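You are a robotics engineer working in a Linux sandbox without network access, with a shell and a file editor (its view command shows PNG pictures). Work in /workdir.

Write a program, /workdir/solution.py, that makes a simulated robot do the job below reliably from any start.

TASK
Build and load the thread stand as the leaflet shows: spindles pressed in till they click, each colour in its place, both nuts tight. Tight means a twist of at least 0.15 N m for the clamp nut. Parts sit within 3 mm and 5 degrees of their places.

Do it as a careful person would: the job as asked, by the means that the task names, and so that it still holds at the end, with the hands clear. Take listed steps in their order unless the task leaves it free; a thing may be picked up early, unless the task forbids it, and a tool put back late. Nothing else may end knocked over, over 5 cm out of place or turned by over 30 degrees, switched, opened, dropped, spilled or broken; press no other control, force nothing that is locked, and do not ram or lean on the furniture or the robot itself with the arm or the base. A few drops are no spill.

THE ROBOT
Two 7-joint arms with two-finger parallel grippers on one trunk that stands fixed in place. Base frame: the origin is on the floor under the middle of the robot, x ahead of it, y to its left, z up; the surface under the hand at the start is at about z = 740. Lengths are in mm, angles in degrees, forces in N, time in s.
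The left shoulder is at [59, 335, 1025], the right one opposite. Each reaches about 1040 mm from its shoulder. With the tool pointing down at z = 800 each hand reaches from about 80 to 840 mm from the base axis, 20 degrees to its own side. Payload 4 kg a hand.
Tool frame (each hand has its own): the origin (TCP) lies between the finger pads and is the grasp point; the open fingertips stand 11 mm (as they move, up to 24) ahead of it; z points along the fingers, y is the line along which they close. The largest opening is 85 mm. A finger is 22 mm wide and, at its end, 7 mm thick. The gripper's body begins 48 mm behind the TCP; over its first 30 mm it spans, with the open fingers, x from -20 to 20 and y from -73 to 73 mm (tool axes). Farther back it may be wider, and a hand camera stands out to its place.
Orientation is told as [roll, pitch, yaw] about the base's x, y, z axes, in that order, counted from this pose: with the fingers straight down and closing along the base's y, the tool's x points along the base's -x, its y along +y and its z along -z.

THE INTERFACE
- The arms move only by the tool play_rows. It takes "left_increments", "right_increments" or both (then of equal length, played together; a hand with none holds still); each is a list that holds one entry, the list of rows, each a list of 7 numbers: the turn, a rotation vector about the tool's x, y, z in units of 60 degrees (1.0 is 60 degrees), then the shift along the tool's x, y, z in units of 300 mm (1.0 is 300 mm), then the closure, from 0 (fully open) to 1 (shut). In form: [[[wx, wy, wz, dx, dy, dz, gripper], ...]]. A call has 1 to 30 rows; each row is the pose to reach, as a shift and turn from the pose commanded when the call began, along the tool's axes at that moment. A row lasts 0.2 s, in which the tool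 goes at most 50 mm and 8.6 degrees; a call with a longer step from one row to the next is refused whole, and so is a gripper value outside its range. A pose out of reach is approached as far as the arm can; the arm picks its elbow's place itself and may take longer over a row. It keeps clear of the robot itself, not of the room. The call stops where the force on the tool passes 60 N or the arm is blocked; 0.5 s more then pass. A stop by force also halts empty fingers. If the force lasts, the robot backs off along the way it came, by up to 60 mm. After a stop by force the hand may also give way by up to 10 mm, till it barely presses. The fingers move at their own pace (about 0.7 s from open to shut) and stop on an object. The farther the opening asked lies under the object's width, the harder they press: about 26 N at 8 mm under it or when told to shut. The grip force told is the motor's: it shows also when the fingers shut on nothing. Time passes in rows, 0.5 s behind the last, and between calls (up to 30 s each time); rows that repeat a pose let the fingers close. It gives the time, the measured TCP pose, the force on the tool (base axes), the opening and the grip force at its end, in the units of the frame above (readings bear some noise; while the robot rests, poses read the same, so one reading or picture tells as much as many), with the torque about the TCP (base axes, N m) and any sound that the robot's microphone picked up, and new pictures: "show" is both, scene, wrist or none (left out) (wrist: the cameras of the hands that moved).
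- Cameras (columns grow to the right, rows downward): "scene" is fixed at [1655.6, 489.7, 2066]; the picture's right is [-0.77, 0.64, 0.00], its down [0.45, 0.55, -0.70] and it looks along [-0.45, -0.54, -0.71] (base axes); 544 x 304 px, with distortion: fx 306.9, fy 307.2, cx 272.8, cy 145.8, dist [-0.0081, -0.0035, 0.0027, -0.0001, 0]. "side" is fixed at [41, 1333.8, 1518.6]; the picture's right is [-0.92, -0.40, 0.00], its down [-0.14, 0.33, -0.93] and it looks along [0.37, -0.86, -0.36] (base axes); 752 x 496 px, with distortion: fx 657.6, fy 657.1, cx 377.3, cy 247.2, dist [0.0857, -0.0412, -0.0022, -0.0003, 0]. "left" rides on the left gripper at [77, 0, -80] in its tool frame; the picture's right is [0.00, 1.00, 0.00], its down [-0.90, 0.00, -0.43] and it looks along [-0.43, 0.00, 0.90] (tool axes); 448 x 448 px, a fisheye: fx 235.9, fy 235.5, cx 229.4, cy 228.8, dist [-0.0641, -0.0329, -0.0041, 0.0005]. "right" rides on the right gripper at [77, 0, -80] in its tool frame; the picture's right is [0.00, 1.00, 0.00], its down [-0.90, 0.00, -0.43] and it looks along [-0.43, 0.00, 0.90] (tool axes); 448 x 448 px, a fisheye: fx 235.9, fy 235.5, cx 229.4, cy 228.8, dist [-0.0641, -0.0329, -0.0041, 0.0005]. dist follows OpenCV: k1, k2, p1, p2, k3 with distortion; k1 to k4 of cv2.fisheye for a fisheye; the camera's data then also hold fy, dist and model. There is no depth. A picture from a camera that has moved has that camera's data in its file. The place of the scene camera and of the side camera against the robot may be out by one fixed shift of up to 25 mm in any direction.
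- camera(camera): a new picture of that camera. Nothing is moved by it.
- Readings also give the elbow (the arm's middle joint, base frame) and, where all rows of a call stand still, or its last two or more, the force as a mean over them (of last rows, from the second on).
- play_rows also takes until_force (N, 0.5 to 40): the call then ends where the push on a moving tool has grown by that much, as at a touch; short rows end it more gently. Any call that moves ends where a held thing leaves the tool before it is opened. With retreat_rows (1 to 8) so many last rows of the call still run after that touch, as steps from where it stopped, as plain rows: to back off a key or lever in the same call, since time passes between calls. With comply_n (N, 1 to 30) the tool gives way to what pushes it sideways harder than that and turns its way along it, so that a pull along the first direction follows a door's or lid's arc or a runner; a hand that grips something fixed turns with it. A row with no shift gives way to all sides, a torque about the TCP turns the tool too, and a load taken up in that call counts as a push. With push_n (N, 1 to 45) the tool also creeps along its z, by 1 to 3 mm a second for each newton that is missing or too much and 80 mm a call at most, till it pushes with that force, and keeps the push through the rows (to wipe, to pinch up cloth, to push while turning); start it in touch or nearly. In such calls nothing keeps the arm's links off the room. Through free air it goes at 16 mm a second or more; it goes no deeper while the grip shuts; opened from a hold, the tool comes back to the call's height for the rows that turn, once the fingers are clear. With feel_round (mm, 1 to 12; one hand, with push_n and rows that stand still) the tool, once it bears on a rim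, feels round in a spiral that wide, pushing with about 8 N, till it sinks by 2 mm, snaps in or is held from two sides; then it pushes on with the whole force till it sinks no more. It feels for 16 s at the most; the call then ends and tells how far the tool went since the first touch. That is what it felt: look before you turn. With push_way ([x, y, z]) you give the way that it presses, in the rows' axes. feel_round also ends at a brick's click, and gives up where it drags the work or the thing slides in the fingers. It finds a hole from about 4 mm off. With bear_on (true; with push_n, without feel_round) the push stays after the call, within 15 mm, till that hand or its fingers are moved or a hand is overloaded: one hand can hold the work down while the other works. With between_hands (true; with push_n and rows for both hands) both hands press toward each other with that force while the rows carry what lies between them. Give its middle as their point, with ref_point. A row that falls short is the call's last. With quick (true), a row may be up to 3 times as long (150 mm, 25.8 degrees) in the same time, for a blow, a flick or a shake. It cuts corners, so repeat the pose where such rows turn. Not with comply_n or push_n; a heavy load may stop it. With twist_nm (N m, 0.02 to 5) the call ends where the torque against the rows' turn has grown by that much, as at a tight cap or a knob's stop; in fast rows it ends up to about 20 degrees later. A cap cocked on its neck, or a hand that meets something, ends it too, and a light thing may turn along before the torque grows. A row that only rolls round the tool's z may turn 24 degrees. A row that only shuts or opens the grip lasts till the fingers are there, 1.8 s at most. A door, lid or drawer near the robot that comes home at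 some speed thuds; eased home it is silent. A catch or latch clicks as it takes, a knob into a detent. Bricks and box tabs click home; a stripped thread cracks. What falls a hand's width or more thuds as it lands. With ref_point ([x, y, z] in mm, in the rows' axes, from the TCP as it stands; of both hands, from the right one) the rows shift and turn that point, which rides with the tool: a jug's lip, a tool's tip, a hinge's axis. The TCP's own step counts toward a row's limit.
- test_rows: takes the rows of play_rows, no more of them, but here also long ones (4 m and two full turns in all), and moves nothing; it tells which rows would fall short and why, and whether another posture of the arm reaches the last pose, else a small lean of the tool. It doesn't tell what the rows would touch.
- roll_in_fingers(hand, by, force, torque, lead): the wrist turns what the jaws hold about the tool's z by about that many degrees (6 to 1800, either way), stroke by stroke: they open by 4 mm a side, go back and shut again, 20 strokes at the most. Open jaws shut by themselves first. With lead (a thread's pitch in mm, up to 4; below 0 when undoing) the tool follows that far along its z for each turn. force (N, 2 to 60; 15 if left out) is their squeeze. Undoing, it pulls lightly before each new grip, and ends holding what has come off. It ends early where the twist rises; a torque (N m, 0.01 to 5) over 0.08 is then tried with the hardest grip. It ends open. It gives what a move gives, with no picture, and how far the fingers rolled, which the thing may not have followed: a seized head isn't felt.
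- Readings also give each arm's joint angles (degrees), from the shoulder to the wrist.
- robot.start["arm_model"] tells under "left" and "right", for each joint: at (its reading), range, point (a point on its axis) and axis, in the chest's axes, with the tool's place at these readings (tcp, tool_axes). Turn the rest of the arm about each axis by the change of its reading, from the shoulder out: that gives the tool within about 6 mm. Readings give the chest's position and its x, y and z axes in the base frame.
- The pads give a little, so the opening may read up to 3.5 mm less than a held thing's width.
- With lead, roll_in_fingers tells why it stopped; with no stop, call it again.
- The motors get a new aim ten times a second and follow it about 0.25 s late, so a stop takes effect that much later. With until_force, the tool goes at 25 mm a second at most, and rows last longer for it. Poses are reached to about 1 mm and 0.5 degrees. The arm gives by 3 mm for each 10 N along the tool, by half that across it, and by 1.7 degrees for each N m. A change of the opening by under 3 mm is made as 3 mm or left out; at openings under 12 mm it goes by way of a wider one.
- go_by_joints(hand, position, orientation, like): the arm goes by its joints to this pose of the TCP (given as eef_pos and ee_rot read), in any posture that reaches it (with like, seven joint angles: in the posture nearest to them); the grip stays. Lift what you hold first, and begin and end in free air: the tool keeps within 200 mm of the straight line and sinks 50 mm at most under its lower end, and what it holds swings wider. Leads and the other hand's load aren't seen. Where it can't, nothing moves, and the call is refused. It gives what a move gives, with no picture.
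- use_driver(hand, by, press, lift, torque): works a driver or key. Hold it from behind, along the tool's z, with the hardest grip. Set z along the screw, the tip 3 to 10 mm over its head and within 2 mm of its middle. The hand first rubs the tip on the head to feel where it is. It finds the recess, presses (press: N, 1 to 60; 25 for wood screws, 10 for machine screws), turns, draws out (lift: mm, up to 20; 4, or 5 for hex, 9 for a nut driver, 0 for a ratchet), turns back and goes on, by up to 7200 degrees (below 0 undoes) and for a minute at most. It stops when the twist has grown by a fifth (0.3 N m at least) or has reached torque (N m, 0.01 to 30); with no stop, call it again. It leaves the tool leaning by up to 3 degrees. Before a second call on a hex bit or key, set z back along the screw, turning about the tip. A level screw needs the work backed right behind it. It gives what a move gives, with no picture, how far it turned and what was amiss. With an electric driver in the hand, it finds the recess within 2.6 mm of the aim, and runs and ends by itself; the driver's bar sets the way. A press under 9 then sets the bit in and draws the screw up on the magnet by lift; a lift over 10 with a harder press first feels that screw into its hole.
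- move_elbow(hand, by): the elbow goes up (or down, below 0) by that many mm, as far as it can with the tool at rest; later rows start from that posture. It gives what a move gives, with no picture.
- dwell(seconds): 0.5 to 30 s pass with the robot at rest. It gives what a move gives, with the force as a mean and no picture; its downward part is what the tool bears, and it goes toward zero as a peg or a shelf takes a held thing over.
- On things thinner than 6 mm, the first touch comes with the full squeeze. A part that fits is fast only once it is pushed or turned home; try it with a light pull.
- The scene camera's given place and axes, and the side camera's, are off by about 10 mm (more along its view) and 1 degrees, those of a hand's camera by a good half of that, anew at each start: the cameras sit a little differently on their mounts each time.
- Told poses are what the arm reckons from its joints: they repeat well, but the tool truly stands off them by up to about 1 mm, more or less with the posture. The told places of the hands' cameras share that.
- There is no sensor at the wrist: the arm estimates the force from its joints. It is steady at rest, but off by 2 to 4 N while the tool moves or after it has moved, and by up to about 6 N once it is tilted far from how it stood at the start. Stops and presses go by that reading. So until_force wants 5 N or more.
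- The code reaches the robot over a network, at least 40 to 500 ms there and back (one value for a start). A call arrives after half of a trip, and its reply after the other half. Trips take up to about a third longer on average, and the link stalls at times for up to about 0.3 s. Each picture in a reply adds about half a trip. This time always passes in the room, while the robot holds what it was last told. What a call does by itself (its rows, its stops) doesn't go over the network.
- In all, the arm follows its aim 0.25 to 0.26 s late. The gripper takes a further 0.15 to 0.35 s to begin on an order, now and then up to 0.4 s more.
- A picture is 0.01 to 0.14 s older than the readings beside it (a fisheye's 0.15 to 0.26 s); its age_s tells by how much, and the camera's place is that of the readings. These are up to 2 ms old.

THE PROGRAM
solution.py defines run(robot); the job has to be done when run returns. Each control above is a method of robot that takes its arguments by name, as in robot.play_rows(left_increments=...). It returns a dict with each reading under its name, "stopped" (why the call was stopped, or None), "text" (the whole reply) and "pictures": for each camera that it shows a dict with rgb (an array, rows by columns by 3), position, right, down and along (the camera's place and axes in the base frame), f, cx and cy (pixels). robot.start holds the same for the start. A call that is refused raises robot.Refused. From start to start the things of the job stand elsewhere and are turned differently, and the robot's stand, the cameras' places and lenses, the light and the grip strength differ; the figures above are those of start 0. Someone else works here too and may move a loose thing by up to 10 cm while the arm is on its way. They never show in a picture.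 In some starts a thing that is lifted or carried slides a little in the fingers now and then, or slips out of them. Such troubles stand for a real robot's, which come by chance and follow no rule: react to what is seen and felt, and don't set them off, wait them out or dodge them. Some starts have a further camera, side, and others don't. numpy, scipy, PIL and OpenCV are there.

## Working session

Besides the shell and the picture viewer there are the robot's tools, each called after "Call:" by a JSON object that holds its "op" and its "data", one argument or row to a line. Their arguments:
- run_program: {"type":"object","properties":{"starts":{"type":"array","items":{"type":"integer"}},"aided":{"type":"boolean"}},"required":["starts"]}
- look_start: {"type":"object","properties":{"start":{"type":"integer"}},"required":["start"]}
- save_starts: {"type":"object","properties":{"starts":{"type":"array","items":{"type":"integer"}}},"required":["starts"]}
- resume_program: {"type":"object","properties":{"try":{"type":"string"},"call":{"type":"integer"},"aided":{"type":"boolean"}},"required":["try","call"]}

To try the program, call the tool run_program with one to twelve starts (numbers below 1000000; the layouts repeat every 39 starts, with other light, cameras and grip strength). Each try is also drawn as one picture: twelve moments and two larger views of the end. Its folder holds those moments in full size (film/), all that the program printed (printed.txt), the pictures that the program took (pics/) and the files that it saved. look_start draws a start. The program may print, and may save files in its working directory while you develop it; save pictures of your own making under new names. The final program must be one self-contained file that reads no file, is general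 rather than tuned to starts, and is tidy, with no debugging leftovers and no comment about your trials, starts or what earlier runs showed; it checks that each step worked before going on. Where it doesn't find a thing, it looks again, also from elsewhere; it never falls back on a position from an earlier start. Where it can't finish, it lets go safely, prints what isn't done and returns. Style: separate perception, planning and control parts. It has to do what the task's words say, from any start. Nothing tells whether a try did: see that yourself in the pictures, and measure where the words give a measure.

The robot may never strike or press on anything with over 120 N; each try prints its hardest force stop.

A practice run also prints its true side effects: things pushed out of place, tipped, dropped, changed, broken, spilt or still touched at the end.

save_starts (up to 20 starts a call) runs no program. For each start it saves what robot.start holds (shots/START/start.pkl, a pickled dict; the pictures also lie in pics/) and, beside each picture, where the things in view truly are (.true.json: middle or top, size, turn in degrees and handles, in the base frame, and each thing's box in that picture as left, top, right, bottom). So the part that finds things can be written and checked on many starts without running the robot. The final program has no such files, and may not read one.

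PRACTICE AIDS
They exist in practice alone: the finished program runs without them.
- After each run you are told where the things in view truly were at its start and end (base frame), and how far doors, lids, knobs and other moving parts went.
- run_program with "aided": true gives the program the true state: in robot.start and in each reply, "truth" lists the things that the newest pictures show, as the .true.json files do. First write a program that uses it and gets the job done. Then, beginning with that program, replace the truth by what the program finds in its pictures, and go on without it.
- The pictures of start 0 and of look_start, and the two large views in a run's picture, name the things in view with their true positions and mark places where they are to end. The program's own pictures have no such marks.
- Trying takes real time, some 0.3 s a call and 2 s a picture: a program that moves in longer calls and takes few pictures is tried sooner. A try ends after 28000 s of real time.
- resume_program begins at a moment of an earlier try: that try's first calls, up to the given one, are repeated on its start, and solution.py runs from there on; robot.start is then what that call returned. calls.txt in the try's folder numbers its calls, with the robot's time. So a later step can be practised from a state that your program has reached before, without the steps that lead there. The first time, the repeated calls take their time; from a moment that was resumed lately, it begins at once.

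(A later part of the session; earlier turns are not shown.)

View /workdir/v/a.png

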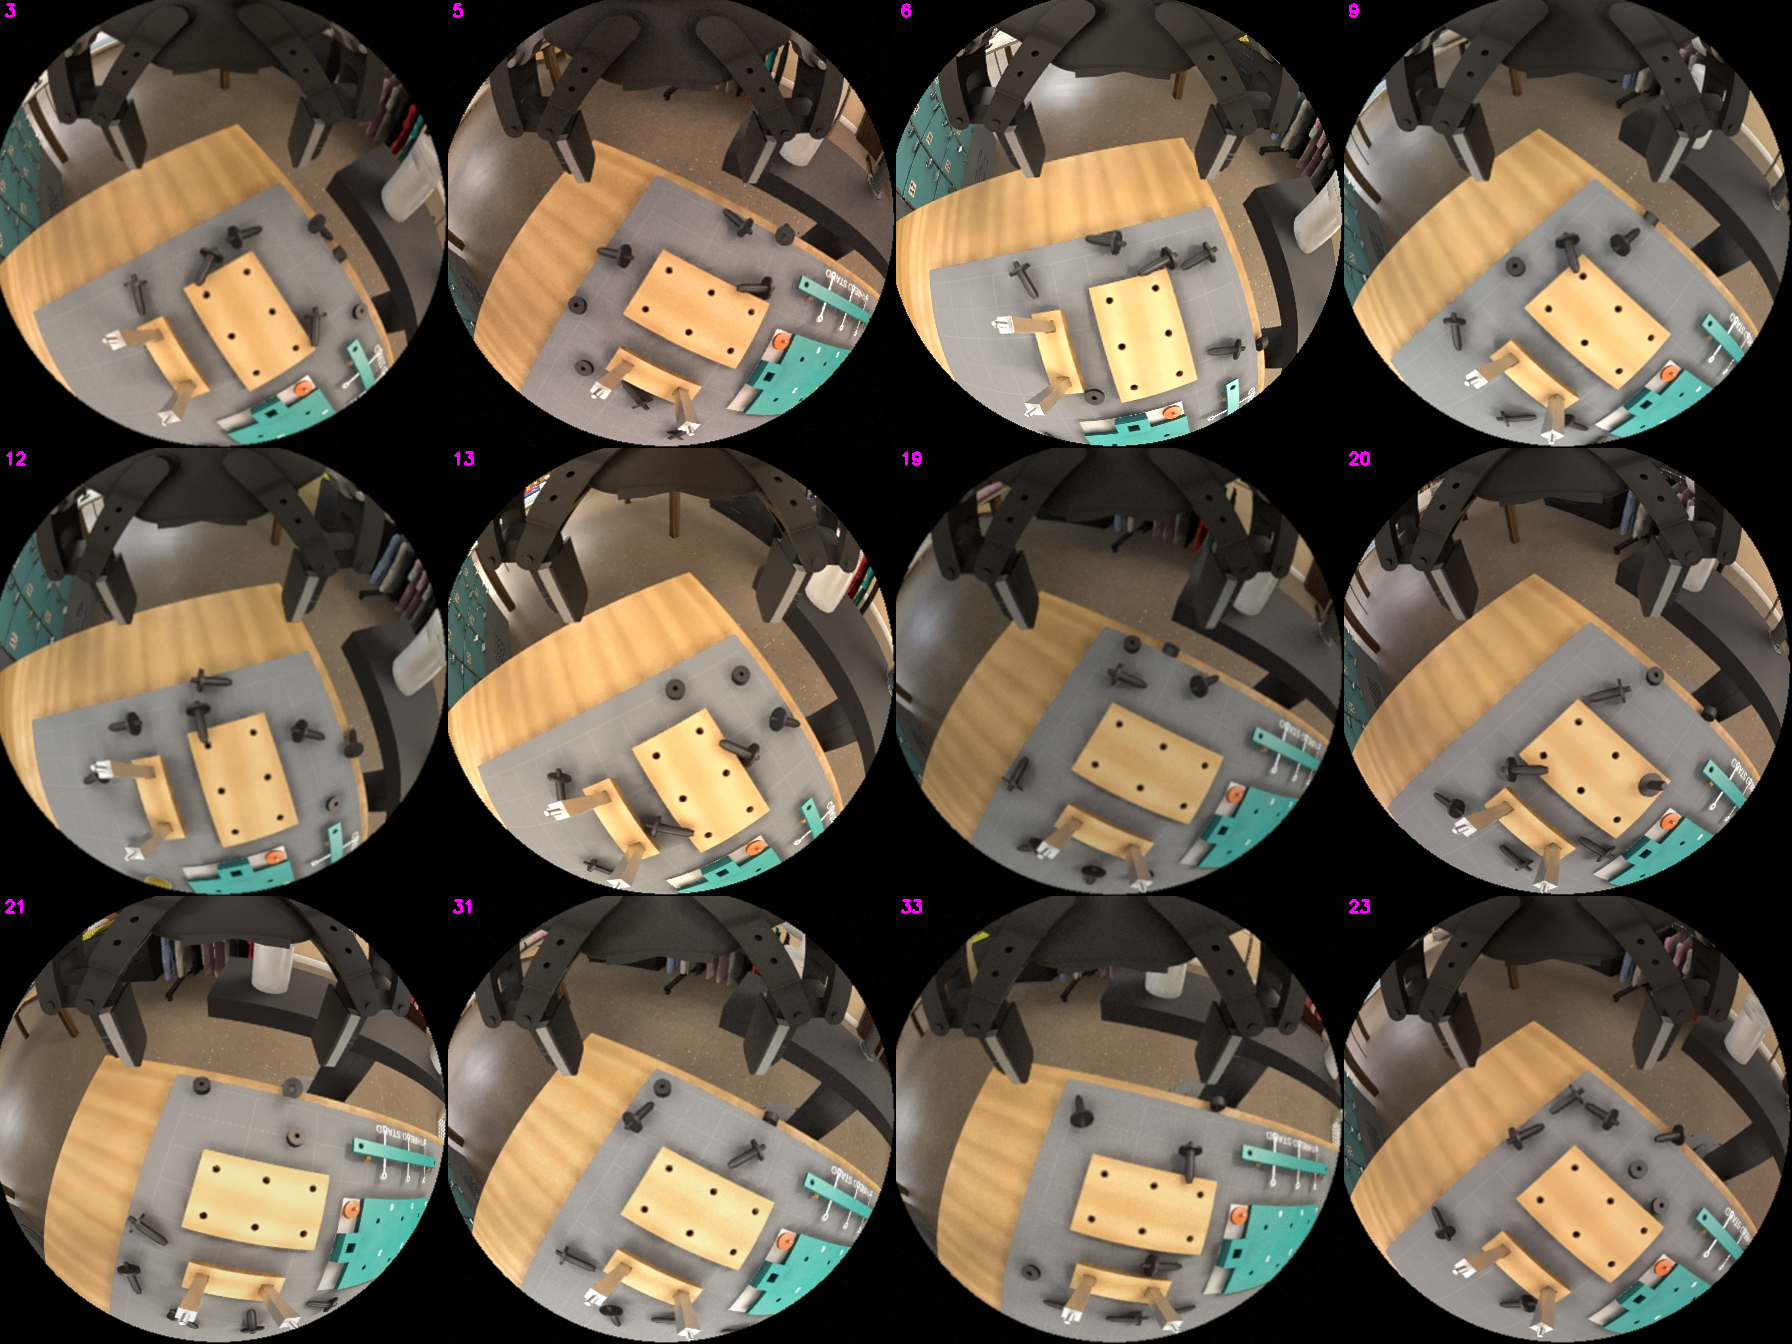

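View /workdir/v/b.png

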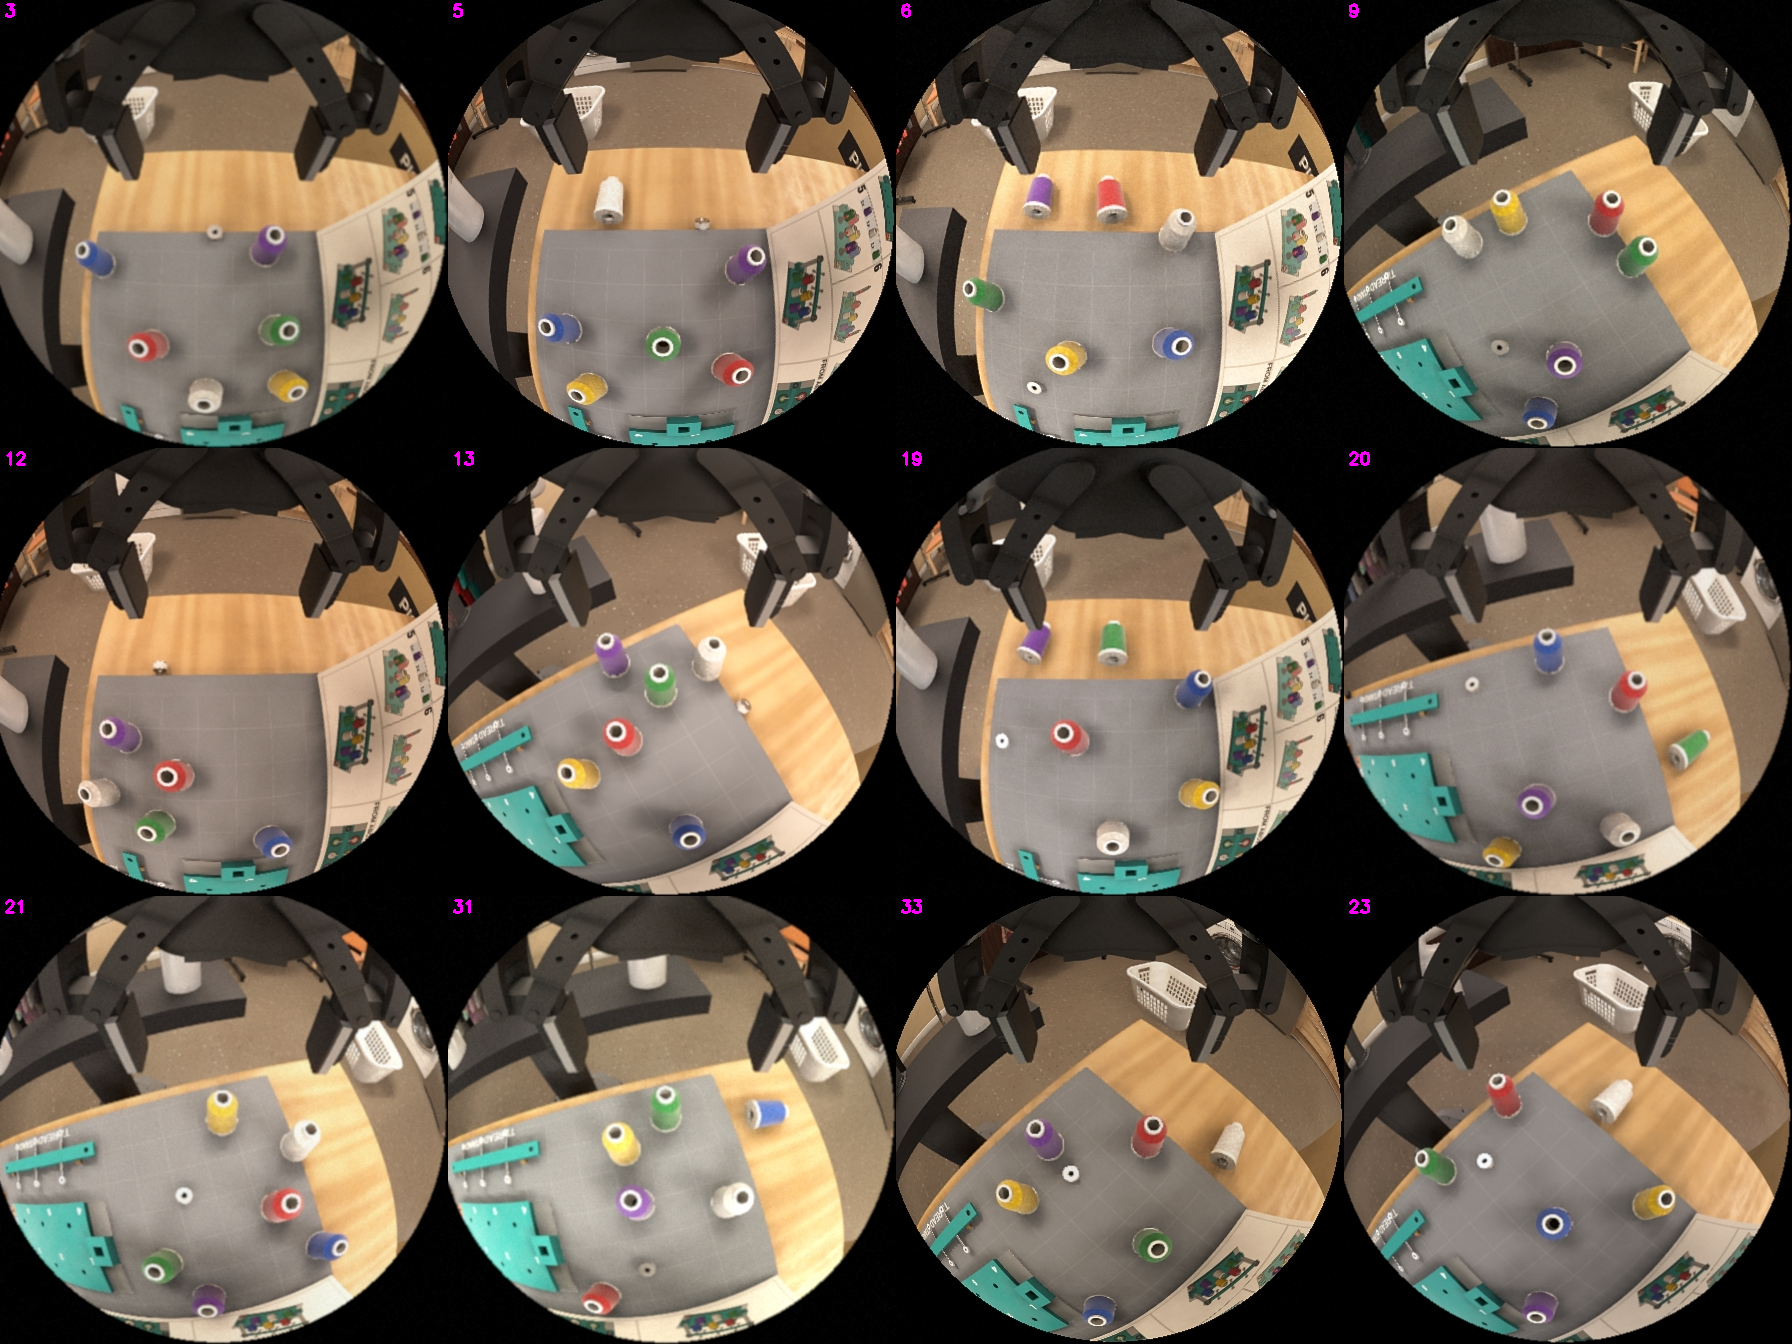

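```bash
cd /workdir && ls && cat src/a_geometry.py src/b_hand.py
```

```text
ba.py
cal0.pkl
common.py
lg.sh
mock0.py
off.pkl
pics
runs
shots
show.py
solution.py
src
start0
tmp
v
"""Builds and loads the thread stand in the order of its leaflet.

Lengths are in mm, angles in degrees, forces in N. A pose is a 4 x 4 matrix, in the robot's base
frame unless its name says otherwise. The file has five parts: geometry, the kit, perception,
planning and control.
"""
import re
from dataclasses import dataclass, field
from functools import lru_cache

import cv2
import numpy as np
from scipy import ndimage
from scipy.optimize import least_squares
from scipy.spatial.transform import Rotation

# ======================================================================================
# Geometry
# ======================================================================================

X, Y, UP = np.eye(3)
TOOL_DOWN = np.diag([-1.0, 1.0, -1.0])
HANDS = ("left", "right")


def norm(v):
    return np.linalg.norm(v, axis=-1)


def unit(v):
    v = np.asarray(v, float)
    return v / (norm(v)[..., None] + 1e-12)


def dot(a, b):
    return np.sum(a * b, axis=-1)


def angle_between(a, b):
    return np.degrees(np.arccos(np.clip(dot(unit(a), unit(b)), -1, 1)))


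def angle_about(axis, a, b):
    """The signed turn about an axis that takes direction a to direction b."""
    across = dot(a, b) - dot(a, axis) * dot(b, axis)
    return np.degrees(np.arctan2(dot(axis, np.cross(a, b)), across))


def direction(azimuth, tilt=90.0):
    """The unit vector that leans by tilt from the vertical toward the azimuth."""
    a, t = np.radians(azimuth), np.radians(tilt)
    return np.array([np.cos(a) * np.sin(t), np.sin(a) * np.sin(t), np.cos(t)])


def pose_of(position=(0, 0, 0), rotation=np.eye(3)):
    pose = np.eye(4)
    pose[:3, :3], pose[:3, 3] = rotation, position
    return pose


def turn(axis, degrees=1.0):
    return pose_of(rotation=cv2.Rodrigues(np.radians(axis) * degrees)[0])


def turn_about(point, axis, degrees):
    pose = turn(axis, degrees)
    return shifted(pose, point - pose[:3, :3] @ point)


def turn_vector(rotation):
    return Rotation.from_matrix(rotation[:3, :3]).as_rotvec(degrees=True)


def inverse(pose):
    return np.linalg.inv(pose)


def shifted(pose, by):
    moved = np.array(pose, float)
    moved[..., :3, 3] += by
    return moved


def nudged(pose, change):
    """The pose after a shift (change[:3]) and a turn (change[3:6]) in its own axes."""
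    return pose @ shifted(turn(change[3:6]), change[:3])


def apply(pose, points):
    return np.asarray(points, float) @ pose[:3, :3].T + pose[:3, 3]


def axis_pose(origin, axis):
    """A pose with z along the axis and y level."""
    axis = unit(axis)
    y = unit(np.cross(UP, axis)) if abs(axis[2]) < 0.9999 else unit(np.cross(axis, X))
    return pose_of(origin, np.stack([np.cross(y, axis), y, axis], axis=1))


def blend(start, end, share):
    step = turn(turn_vector(inverse(start) @ end), share)
    return shifted(start @ step, share * (end[:3, 3] - start[:3, 3]))


def grid(*axes):
    return np.stack(np.meshgrid(*axes, indexing="ij"), axis=-1).reshape(-1, len(axes)).astype(float)


def spread(low, high, spacing):
    """Evenly spaced values from low to high, at most that far apart."""
    return np.linspace(low, high, int(np.ceil(abs(high - low) / spacing)) + 1)


def circle(count):
    angles = 2 * np.pi * np.arange(count) / count
    return np.stack([np.cos(angles), np.sin(angles), 0 * angles], axis=1)


@dataclass
class Solid:
    """A box, or a cylinder about its own z, given by its middle and its half sizes."""
    pose: np.ndarray
    half: np.ndarray
    is_round: bool = False

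    def moved(self, pose):
        return Solid(pose @ self.pose, self.half, self.is_round)

    def corners(self):
        return apply(self.pose, grid((-1, 1), (-1, 1), (-1, 1)) * self.half)

    def skin(self, spacing):
        """Points all over the surface."""
        x, y, z = (spread(-half, half, spacing) for half in self.half)
        if self.is_round:
            radii = spread(0, self.half[0], spacing)
            rings = [(radii[-1], h) for h in z] + [(r, h) for r in radii[:-1] for h in z[[0, -1]]]
            points = np.vstack([r * circle(int(6.3 * r / spacing) + 1) + h * UP for r, h in rings])
        else:
            points = grid(x, y, z)
            points = points[np.isclose(np.abs(points), self.half).any(1)]
        return apply(self.pose, points)

    def entry(self, origins, ways, grow=0.0):
        """After how many of its ways each ray meets the solid; infinite where it misses."""
        start = (origins - self.pose[:3, 3]) @ self.pose[:3, :3]
        way = ways @ self.pose[:3, :3] + 1e-7
        half = self.half + grow
        one, other = (-half - start) / way, (half - start) / way
        enter, leave = np.minimum(one, other).max(-1), np.maximum(one, other).min(-1)
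        if self.is_round:
            start, way = start[..., :2], way[..., :2]
            nearest = -dot(start, way) / dot(way, way)
            room = (half[0] ** 2 - dot(start, start)) / dot(way, way) + nearest ** 2
            chord = np.sqrt(np.maximum(room, 0))
            enter, leave = np.maximum(enter, nearest - chord), np.minimum(leave, nearest + chord)
        return np.where((enter < leave) & (leave > 0), enter, np.inf)


def box(x, y, z):
    """A box between the given bounds on each axis."""
    bounds = np.array([x, y, z], float)
    return Solid(pose_of(bounds.mean(1)), np.ptp(bounds, axis=1) / 2)


def cylinder(radius, z, x=0.0, y=0.0):
    return Solid(pose_of((x, y, np.mean(z))), np.array([radius, radius, np.ptp(z) / 2]), True)


def beam(start, end, width, thickness):
    """A box from one point to another in the y-z plane, so wide along x."""
    along = unit(np.subtract(end, start))
    pose = pose_of(np.add(start, end) / 2, np.stack([X, np.cross(along, X), along], axis=1))
    return Solid(pose, np.array([width, thickness, norm(np.subtract(end, start))]) / 2)


def hidden(solids, eye, points, grow=0.0):
    """Which of the points lie behind one of the solids, seen from the eye."""
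    ways, covered = points - eye, np.zeros(points.shape[:-1], bool)
    for solid in solids:
        covered |= solid.entry(eye, ways, grow) < 1
    return covered


# ======================================================================================
# The hand and the kit
# ======================================================================================

FULL_GAP = 85.0
PAD_WIDTH, PAD_LENGTH = 22.0, 37.5
LENS_IN_TOOL = np.array([77.0, 0.0, -80.0])
PALM = box((-20, 20), (-32, 32), (-110, -48))
HAND_BODY = [PALM, box((-20, 20), (-73, 73), (-98, -72)), cylinder(43, (-250, -92)),
             box((66, 99), (-22, 22), (-118, -84)), box((30, 90), (-20, 20), (-150, -105)),
             box((-52, -25), (-25, 25), (-123, -87)), box((0, 86), (-48, 48), (-174, -143)),
             cylinder(62, (-370, -250))]


def fingertip(gap):
    """How far the fingertips stand ahead of the TCP at an opening."""
    return np.sqrt(57.15 ** 2 - (gap / 2 - 4.9) ** 2) - 32.6


def both_sides(solids):
    return solids + [solid.moved(turn(UP, 180)) for solid in solids]


def finger_ends(gap):
    y, tip = gap / 2, fingertip(gap)
    return both_sides([box((-PAD_WIDTH / 2, PAD_WIDTH / 2), (y, y + 7.5), (tip - PAD_LENGTH, tip)),
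                       beam((0, y + 7, tip - 7), (0, y + 10, tip - 44), 18, 9)])


def finger_links(gap):
    y, tip = gap / 2, fingertip(gap)
    return both_sides([beam((0, y + 10, tip - 42), (0, y + 26, tip - 50), 24, 13),
                       beam((0, y + 23, tip - 43), (0, 67, -86), 28, 14),
                       beam((0, y + 8, tip - 37), (0, 13, -88), 39, 13)])


def skin_of(solids, spacing):
    return np.vstack([solid.skin(spacing) for solid in solids])


@lru_cache(maxsize=None)
def hand_shape(gap, coarse=False):
    """Points on the hand, in groups with the room that each wants beside it and under it."""
    wide = 5 if coarse else 1
    return ((skin_of(finger_ends(gap), 4.5 * wide), 2.5, 1.8),
            (skin_of(finger_links(gap), 9 * wide), 5.0, 3.0),
            (skin_of(HAND_BODY[:-1], 16 * wide), 10.0, 7.0),
            (skin_of(HAND_BODY[-1:], 28 * wide), 20.0, 15.0))
```

```bash
cd /workdir && cat src/d_motion.py src/f_arm.py src/e8.py
```

```text
# ======================================================================================
# Planning
# ======================================================================================

class Terrain:
    """The height of everything on the table as seen from above, in cells of a millimetre."""
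    CORNER, CELLS = np.array([100, -800]), (1100, 1600)
    SKY = 2000.0

    def __init__(self, solids=(), under=None):
        self.heights = np.zeros(self.CELLS, np.float32) if under is None else under.heights.copy()
        self._widened = {0: self.heights}
        for solid in solids:
            cells = self._cells(solid.corners())
            (x0, y0), (x1, y1) = cells.min(0), cells.max(0) + 1
            starts = grid(np.arange(x0, x1) + self.CORNER[0], np.arange(y0, y1) + self.CORNER[1], [self.SKY])
            window = self.heights[x0:x1, y0:y1]
            np.maximum(window, self.SKY - solid.entry(starts, -UP).reshape(window.shape), out=window)

    def _cells(self, points):
        return np.clip((points[..., :2] - self.CORNER + 0.5).astype(int), 0, np.subtract(self.CELLS, 1))

    def height(self, points, reach=0):
        """The greatest height within reach of each point."""
        reach = int(round(reach))
        if reach not in self._widened:
            shape = cv2.MORPH_ELLIPSE if reach < 7 else cv2.MORPH_RECT
            self._widened[reach] = cv2.dilate(self.heights, cv2.getStructuringElement(shape, (2 * reach + 1,) * 2))
        cells = self._cells(points)
        return self._widened[reach][cells[..., 0], cells[..., 1]]

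    def room(self, poses, shape, care=1.0):
        """How far a shape could still sink from each pose, with its margins scaled by care."""
        room = np.full(len(poses), np.inf)
        for points, beside, under in shape:
            placed = points @ poses[:, :3, :3].transpose(0, 2, 1) + poses[:, None, :3, 3]
            gaps = placed[..., 2] - self.height(placed, care * beside)
            room = np.minimum(room, gaps.min(1) - care * under)
        return room


class ArmModel:
    """The kinematics of one arm, from the robot's own description of it."""
    SWIVELS = (0, 15, 30, 45, -15, -30)
    LOWEST_ELBOW = 1080.0

    def __init__(self, start, hand):
        told = start["arm_model"][hand]
        chest = pose_of(start["chest position"], np.transpose(start["chest axes"]))
        self.side = 1 if hand == "left" else -1
        self.at, self.limits = np.array(told["at"]), np.array(told["range"])
        self.points = apply(chest, told["point"])
        self.axes = unit(np.array(told["axis"]) @ chest[:3, :3].T)
        self.tool = chest @ pose_of(told["tcp"], np.transpose(told["tool_axes"]))
        self.shoulder, elbow, wrist = self.points[[1, 3, 5]]
        self.upper, self.fore = norm(elbow - self.shoulder), norm(wrist - elbow)
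        self.hand = norm(self.tool[:3, 3] - wrist)
        chain = self._chain(elbow, wrist, self.tool)
        self.signs = np.r_[1, np.sign(dot(chain[1:8], self.axes)), 1][:, None]
        self.offsets = self.at - self._twists(chain * self.signs)

    def _chain(self, elbow, wrist, tool):
        """The seven joint axes up to their signs, between a fixed and a tool-borne direction."""
        upper, fore, ahead = unit(elbow - self.shoulder), unit(wrist - elbow), tool[..., :3, 2]
        links = [X, self.axes[0], unit(np.cross(self.axes[0], upper)), upper,
                 unit(np.cross(upper, fore)), fore, unit(np.cross(fore, ahead)), ahead,
                 tool[..., :3, 0]]
        return np.stack(np.broadcast_arrays(*links), axis=-2)

    @staticmethod
    def _twists(chain):
        return angle_about(chain[..., 1:8, :], chain[..., :7, :], chain[..., 2:, :])

    def forward(self, joints):
        """The tool's pose, and a point on each joint's axis and that axis."""
        motion, points, axes = np.eye(4), [], []
        for point, axis, change in zip(self.points, self.axes, joints - self.at):
            points.append(apply(motion, point))
            axes.append(motion[:3, :3] @ axis)
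            motion = motion @ turn_about(point, axis, change)
        return motion @ self.tool, np.array(points), np.array(axes)

    def settle(self, joints, tool, steps=3):
        """The joints nearest to the given ones that put the tool at a pose, as the robot finds them."""
        for _ in range(steps):
            now, points, axes = self.forward(joints)
            jacobian = np.vstack([np.cross(axes, now[:3, 3] - points).T / 1000, axes.T])
            miss = np.r_[(tool - now)[:3, 3] / 1000, np.radians(turn_vector(tool @ inverse(now)))]
            joints = joints + np.degrees(np.linalg.pinv(jacobian) @ miss)
        return joints

    def spare(self, joints):
        """How many degrees the tightest joint has left, before a limit or a stretched posture."""
        left = np.minimum(joints - self.limits[:, 0], self.limits[:, 1] - joints).min(-1)
        return np.minimum.reduce([left, joints[..., 3] - 16, np.abs(joints[..., 5]) - 12])

    def can_follow(self, joints, poses):
        """Whether the arm gets through the poses within its limits and with its elbow high."""
        for pose in poses:
            before, joints = joints, self.settle(joints, pose, steps=2)
            if (self.spare(joints) < min(3, self.spare(before) - 1) or np.abs(joints - before).max() > 40
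                    or self.forward(joints)[1][3, 2] < self.LOWEST_ELBOW):
                return False
        return True

    def postures(self, tools, swivel):
        """Joints and elbow heights for tool poses, with the elbow swung outward by swivel."""
        wrist = tools[..., :3, 3] - self.hand * tools[..., :3, 2]
        span, line = norm(wrist - self.shoulder)[..., None], unit(wrist - self.shoulder)
        along = (self.upper ** 2 - self.fore ** 2 + span ** 2) / (2 * span)
        outward = unit(np.cross(UP, line))
        angle = np.radians(swivel)
        bend = np.cos(angle) * np.cross(line, outward) + np.sin(angle) * self.side * outward
        elbow = self.shoulder + along * line + np.sqrt(np.maximum(self.upper ** 2 - along ** 2, 1)) * bend
        joints = self._twists(self._chain(elbow, wrist, tools) * self.signs) + self.offsets
        return (joints + 180) % 360 - 180, elbow[..., 2]

    def solve(self, tools, rise=0.0, swivels=SWIVELS):
        """For each pose the best joints and their cost, which is infinite out of reach.

        With rise, the arm must also be able to lift the tool straight up by that much.
        """
        best, cost = np.zeros((len(tools), 7)), np.full(len(tools), np.inf)
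        for swivel in swivels:
            joints, height = self.postures(tools, swivel)
            spare = self.spare(joints)
            if np.any(rise):
                above, _ = self.postures(shifted(tools, np.multiply.outer(rise, UP)), swivel)
                spare = np.minimum(spare, self.spare(above))
                spare[np.abs(above - joints).max(-1) > 60] = 0
            value = abs(swivel - 7) / 40 + np.maximum(24 - spare, 0) / 8
            value[(spare < 5) | (height < self.LOWEST_ELBOW + 40)] = np.inf
            better = value < cost
            best[better], cost[better] = joints[better], value[better]
        return best, cost


def in_steps(poses, shift=40.0, angle=7.5, roll=20.0):
    """The poses that follow the first, thinned out or filled in to steps of at most these sizes."""
    def size(start, end):
        rotation = turn_vector(inverse(start) @ end)
        is_roll = norm(rotation[:2]) < 0.02 and norm((end - start)[:3, 3]) < 3
        return max(norm((end - start)[:3, 3]) / shift, norm(rotation) / (roll if is_roll else angle))

    steps = []
    for start, end in zip(poses, poses[1:]):
        count = max(1, int(np.ceil(size(start, end) - 1e-6)))
        steps += [blend(start, end, (i + 1) / count) for i in range(count)]
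    return steps


def way_over(poses, shape, terrain):
    """The poses raised so that the shape clears the terrain, with a lift before and a descent after."""
    poses = np.array(poses)
    heights = poses[:, 2, 3]
    needed = heights - terrain.room(poses, shape, care=2.0)
    if norm(poses[-1, :2, 3] - poses[0, :2, 3]) < 12 and angle_between(poses[0, :3, :3].T, poses[-1, :3, :3].T).max() < 6:
        needed = heights - terrain.room(poses, shape, care=0.5)
    needed = np.maximum(ndimage.maximum_filter1d(needed, 3), heights)
    level = np.minimum(np.maximum.accumulate(needed), np.maximum.accumulate(needed[::-1])[::-1])
    raised = shifted(poses, np.outer(level - heights, UP))
    return [poses[0]] * bool(level[0] > heights[0]) + list(raised) + [poses[-1]] * bool(level[-1] > heights[-1])


def route(model, joints, start, goal, shape, terrain, then=()):
    """Steps that take the tool over the terrain to the goal, or None if this posture leads nowhere.

    The arm must be able to go on from there through the poses in then.
    """
    joints = model.settle(joints, start)
    ends, costs = zip(*(model.solve(goal[None], swivels=[swivel]) for swivel in model.SWIVELS))
    ends, costs = np.vstack(ends), np.concatenate(costs)
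    costs += np.abs(ends - joints).max(1) / 60
    for end in ends[np.argsort(costs)[:min(3, np.isfinite(costs).sum())]]:
        end = model.settle(end, goal)
        count = max(np.abs(end - joints).max() / 2, norm((goal - start)[:3, 3]) / 8, 2)
        shares = spread(0, 1, 1 / count)
        curved = np.array([model.forward(joints + share * (end - joints))[0] for share in shares])
        curved[0], curved[-1] = start, goal
        straight = curved.copy()
        straight[:, :3, 3] = start[:3, 3] + np.outer(shares, (goal - start)[:3, 3])
        for poses in (straight, curved):
            steps = in_steps(thinned(way_over(poses, shape, terrain)))
            if model.can_follow(joints, steps + in_steps([goal, *then])):
                return steps
    return None


def thinned(poses):
    """As few of the poses as still keep to their path."""
    kept, passed = [poses[0]], []
    for pose, following in zip(poses[1:], poses[2:]):
        passed.append(pose)
        line = (following - kept[-1])[:3, 3]
        aside = norm(np.cross(np.array(passed)[:, :3, 3] - kept[-1][:3, 3], unit(line))).max()
        if norm(line) > 40 or aside > 1.5 or norm(turn_vector(inverse(kept[-1]) @ following)) > 7.5:
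            kept.append(pose)
            passed = []
    return kept + [poses[-1]]


def viewpoint(model, joints, target, distance, terrain, sight=-UP, yaws=range(0, 360, 15)):
    """A tool pose that puts the camera at a distance from the target, looking along sight if it can."""
    outward = unit((target - model.shoulder) * (1, 1, 0))
    tools, costs = [], []
    for lean, extra, yaw in grid((0, 0.2, 0.4, 0.7), (0, 50, 100), yaws):
        ahead = unit(unit(sight) + lean * outward)
        tilt = turn(unit(np.cross(-UP, ahead)), angle_between(-UP, ahead))
        rotation = (tilt @ turn(UP, yaw))[:3, :3] @ TOOL_DOWN
        tools.append(pose_of(target - (distance + extra) * ahead - rotation @ LENS_IN_TOOL, rotation))
        costs.append(4 * lean + extra / 40)
    tools = np.array(tools)
    ends, effort = model.solve(tools)
    costs = costs + effort + np.abs(ends - joints).max(1) / 60
    for index in np.argsort(costs)[:np.isfinite(costs).sum()]:
        if terrain.room(tools[[index]], hand_shape(FULL_GAP), care=2.0)[0] > 5:
            return tools[index]
    return None


# ======================================================================================
# Control
# ======================================================================================

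class Setback(Exception):
    """A step did not go as planned; the job looks again and goes on from what it finds."""


class Arm:
    """One arm of the robot: its readings, its commanded pose and its elementary moves."""
    ROWS = 30

    def __init__(self, robot, hand):
        self.robot, self.hand = robot, hand
        self.model = ArmModel(robot.start, hand)
        self.reply = robot.start
        self.pose = self.measured
        self.opening = FULL_GAP

    def reading(self, name):
        return np.array(self.reply[f"{self.hand}_{name}"], float)

    @property
    def measured(self):
        rotation = Rotation.from_euler("xyz", self.reading("ee_rot"), degrees=True).as_matrix()
        return pose_of(self.reading("eef_pos"), rotation @ TOOL_DOWN)

    @property
    def joints(self):
        return self.reading("joint angles")

    @property
    def gap(self):
        return float(self.reading("finger_gap"))

    def _row(self, pose):
        step = inverse(self.pose) @ pose
        closure = np.clip(1 - self.opening / FULL_GAP, 0, 1)
        return np.r_[turn_vector(step) / 60, step[:3, 3] / 300, closure].tolist()

    def play(self, steps, **options):
        """Goes through the steps. Returns whether it came to their end."""
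        while steps:
            part, steps = steps[:self.ROWS], steps[self.ROWS:]
            rows = [self._row(pose) for pose in part]
            self.reply = self.robot.play_rows(**{f"{self.hand}_increments": [rows]}, **options)
            if self.reply["stopped"] or "push_n" in options or "out of reach" in self.reply["text"]:
                self.pose = self.measured
                return False
            in_free_air = not options and norm(self.reading("wrist_force")) < 5
            self.pose = blend(part[-1], self.measured, 0.3 * in_free_air)
        return True

    def move(self, *poses, pace=40.0, rest=0, **options):
        """Goes straight from pose to pose, at most pace mm in a row, and rests for some rows."""
        return self.play(in_steps([self.pose, *poses], pace) + [poses[-1]] * rest, **options)

    def set_gap(self, opening):
        if opening != self.opening:
            self.opening = opening
            self.play([self.pose])

    def travel(self, goal, shape, terrain, then=()):
        """Goes over the terrain to the goal and comes to rest there."""
        steps = route(self.model, self.joints, self.pose, goal, shape, terrain, then)
        if steps is None:
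            steps = self._change_posture(goal, shape, terrain, then)
        if not self.play(steps + [goal] * 2):
            raise Setback(f"the {self.hand} hand did not get there: {self.reply['stopped'] or 'out of reach'}")

    def _change_posture(self, goal, shape, terrain, then):
        """Swings the elbow, in free air, to where the way to the goal is open. Returns that way."""
        free = shifted(self.pose, max(0.0, 25 - terrain.room(self.pose[None], shape, care=2.0)[0]) * UP)
        for swivel in self.model.SWIVELS:
            joints, cost = self.model.solve(free[None], swivels=[swivel])
            if not np.isfinite(cost[0]) or np.abs(joints[0] - self.joints).max() > 120:
                continue
            if route(self.model, joints[0], free, goal, shape, terrain, then) and self.move(free):
                self._go_by_joints(free, self.model.settle(joints[0], free))
                steps = route(self.model, self.joints, self.pose, goal, shape, terrain, then)
                if steps:
                    return steps
        raise Setback(f"the {self.hand} arm finds no way there")

    def _go_by_joints(self, pose, like):
        angles = Rotation.from_matrix(pose[:3, :3] @ TOOL_DOWN).as_euler("xyz", degrees=True)
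        try:
            self.reply = self.robot.go_by_joints(hand=self.hand, position=pose[:3, 3].tolist(),
                                                 orientation=angles.tolist(), like=like.tolist())
        except self.robot.Refused:
            return
        self.pose = self.measured
import pickle,time
_log=open('log.txt','w')
def log(*a):
    _log.write(' '.join(map(str,a))+'\n'); _log.flush()
def run(robot):
    T=robot.start['truth']; t0=time.time()
    bar=[t for t in T if 'bar' in t['name']]; C=np.array(bar[0]['centre'])+[153,0,4]
    S=pose_of(C)
    lea=beam((0,0,-30),(0,230,270),440,6).moved(pose_of((125,205,0))@turn(UP,-90))
    terrain=Terrain([s.moved(S) for s in [box((-245,500),(-700,700),(-60,60)),box((40,90),(-335,-205),(0,155)),lea]])
    arms={h:Arm(robot,h) for h in HANDS}; shape=hand_shape(FULL_GAP); shots=[]
    def park(a):
        a.travel(pose_of((330,480*a.model.side,1100),(turn(UP,90*a.model.side))[:3,:3]@TOOL_DOWN),shape,terrain)
    def look(a,tag,target,dist,sight=-UP,yaws=range(0,360,15)):
        g=viewpoint(a.model,a.joints,C+target,dist,terrain,sight,yaws)
        if g is None: log(tag,'no view'); return
        try: a.travel(g,shape,terrain)
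        except Setback as e: log(tag,e); return
        o=robot.camera(camera=a.hand)
        shots.append(dict(tag=tag,hand=a.hand,pic=o['pictures'][a.hand],truth=o.get('truth'),tool=a.measured,gap=a.gap))
        log(tag,a.hand,a.reply['time'],round(time.time()-t0),g[:3,3].round(),(a.measured-g)[:3,3].round(1),a.joints.round(),a.reply['stopped'])
    park(arms['left'])
    for h in ('right','left'):
        a=arms[h]; s=a.model.side; out=unit((C-a.model.shoulder)*(1,1,0)); side=np.cross(UP,out)*s
        look(a,'cal0',(0,0,0),280,yaws=s*np.array([0,15,30]))
        look(a,'cal1',(0,0,0),210,-UP+0.25*out-0.55*side,yaws=s*np.array([45,60,75]))
        look(a,'cal2',(0,0,0),220,-UP+0.45*side,yaws=s*np.array([105,120,135]))
        look(a,'cal3',(0,0,0),190,-UP,yaws=s*np.array([165,180,195]))
        for k,(x,y) in enumerate([(130,200),(130,400),(-20,460),(-170,400),(-20,300),(-170,180)]):
            look(a,'sur%d'%k,(x,s*y,-18),310,yaws=s*np.arange(60,200,15))
        if h=='right': park(a)
    pickle.dump(dict(C=C,shots=shots,start=robot.start),open('data.pkl','wb'))
```

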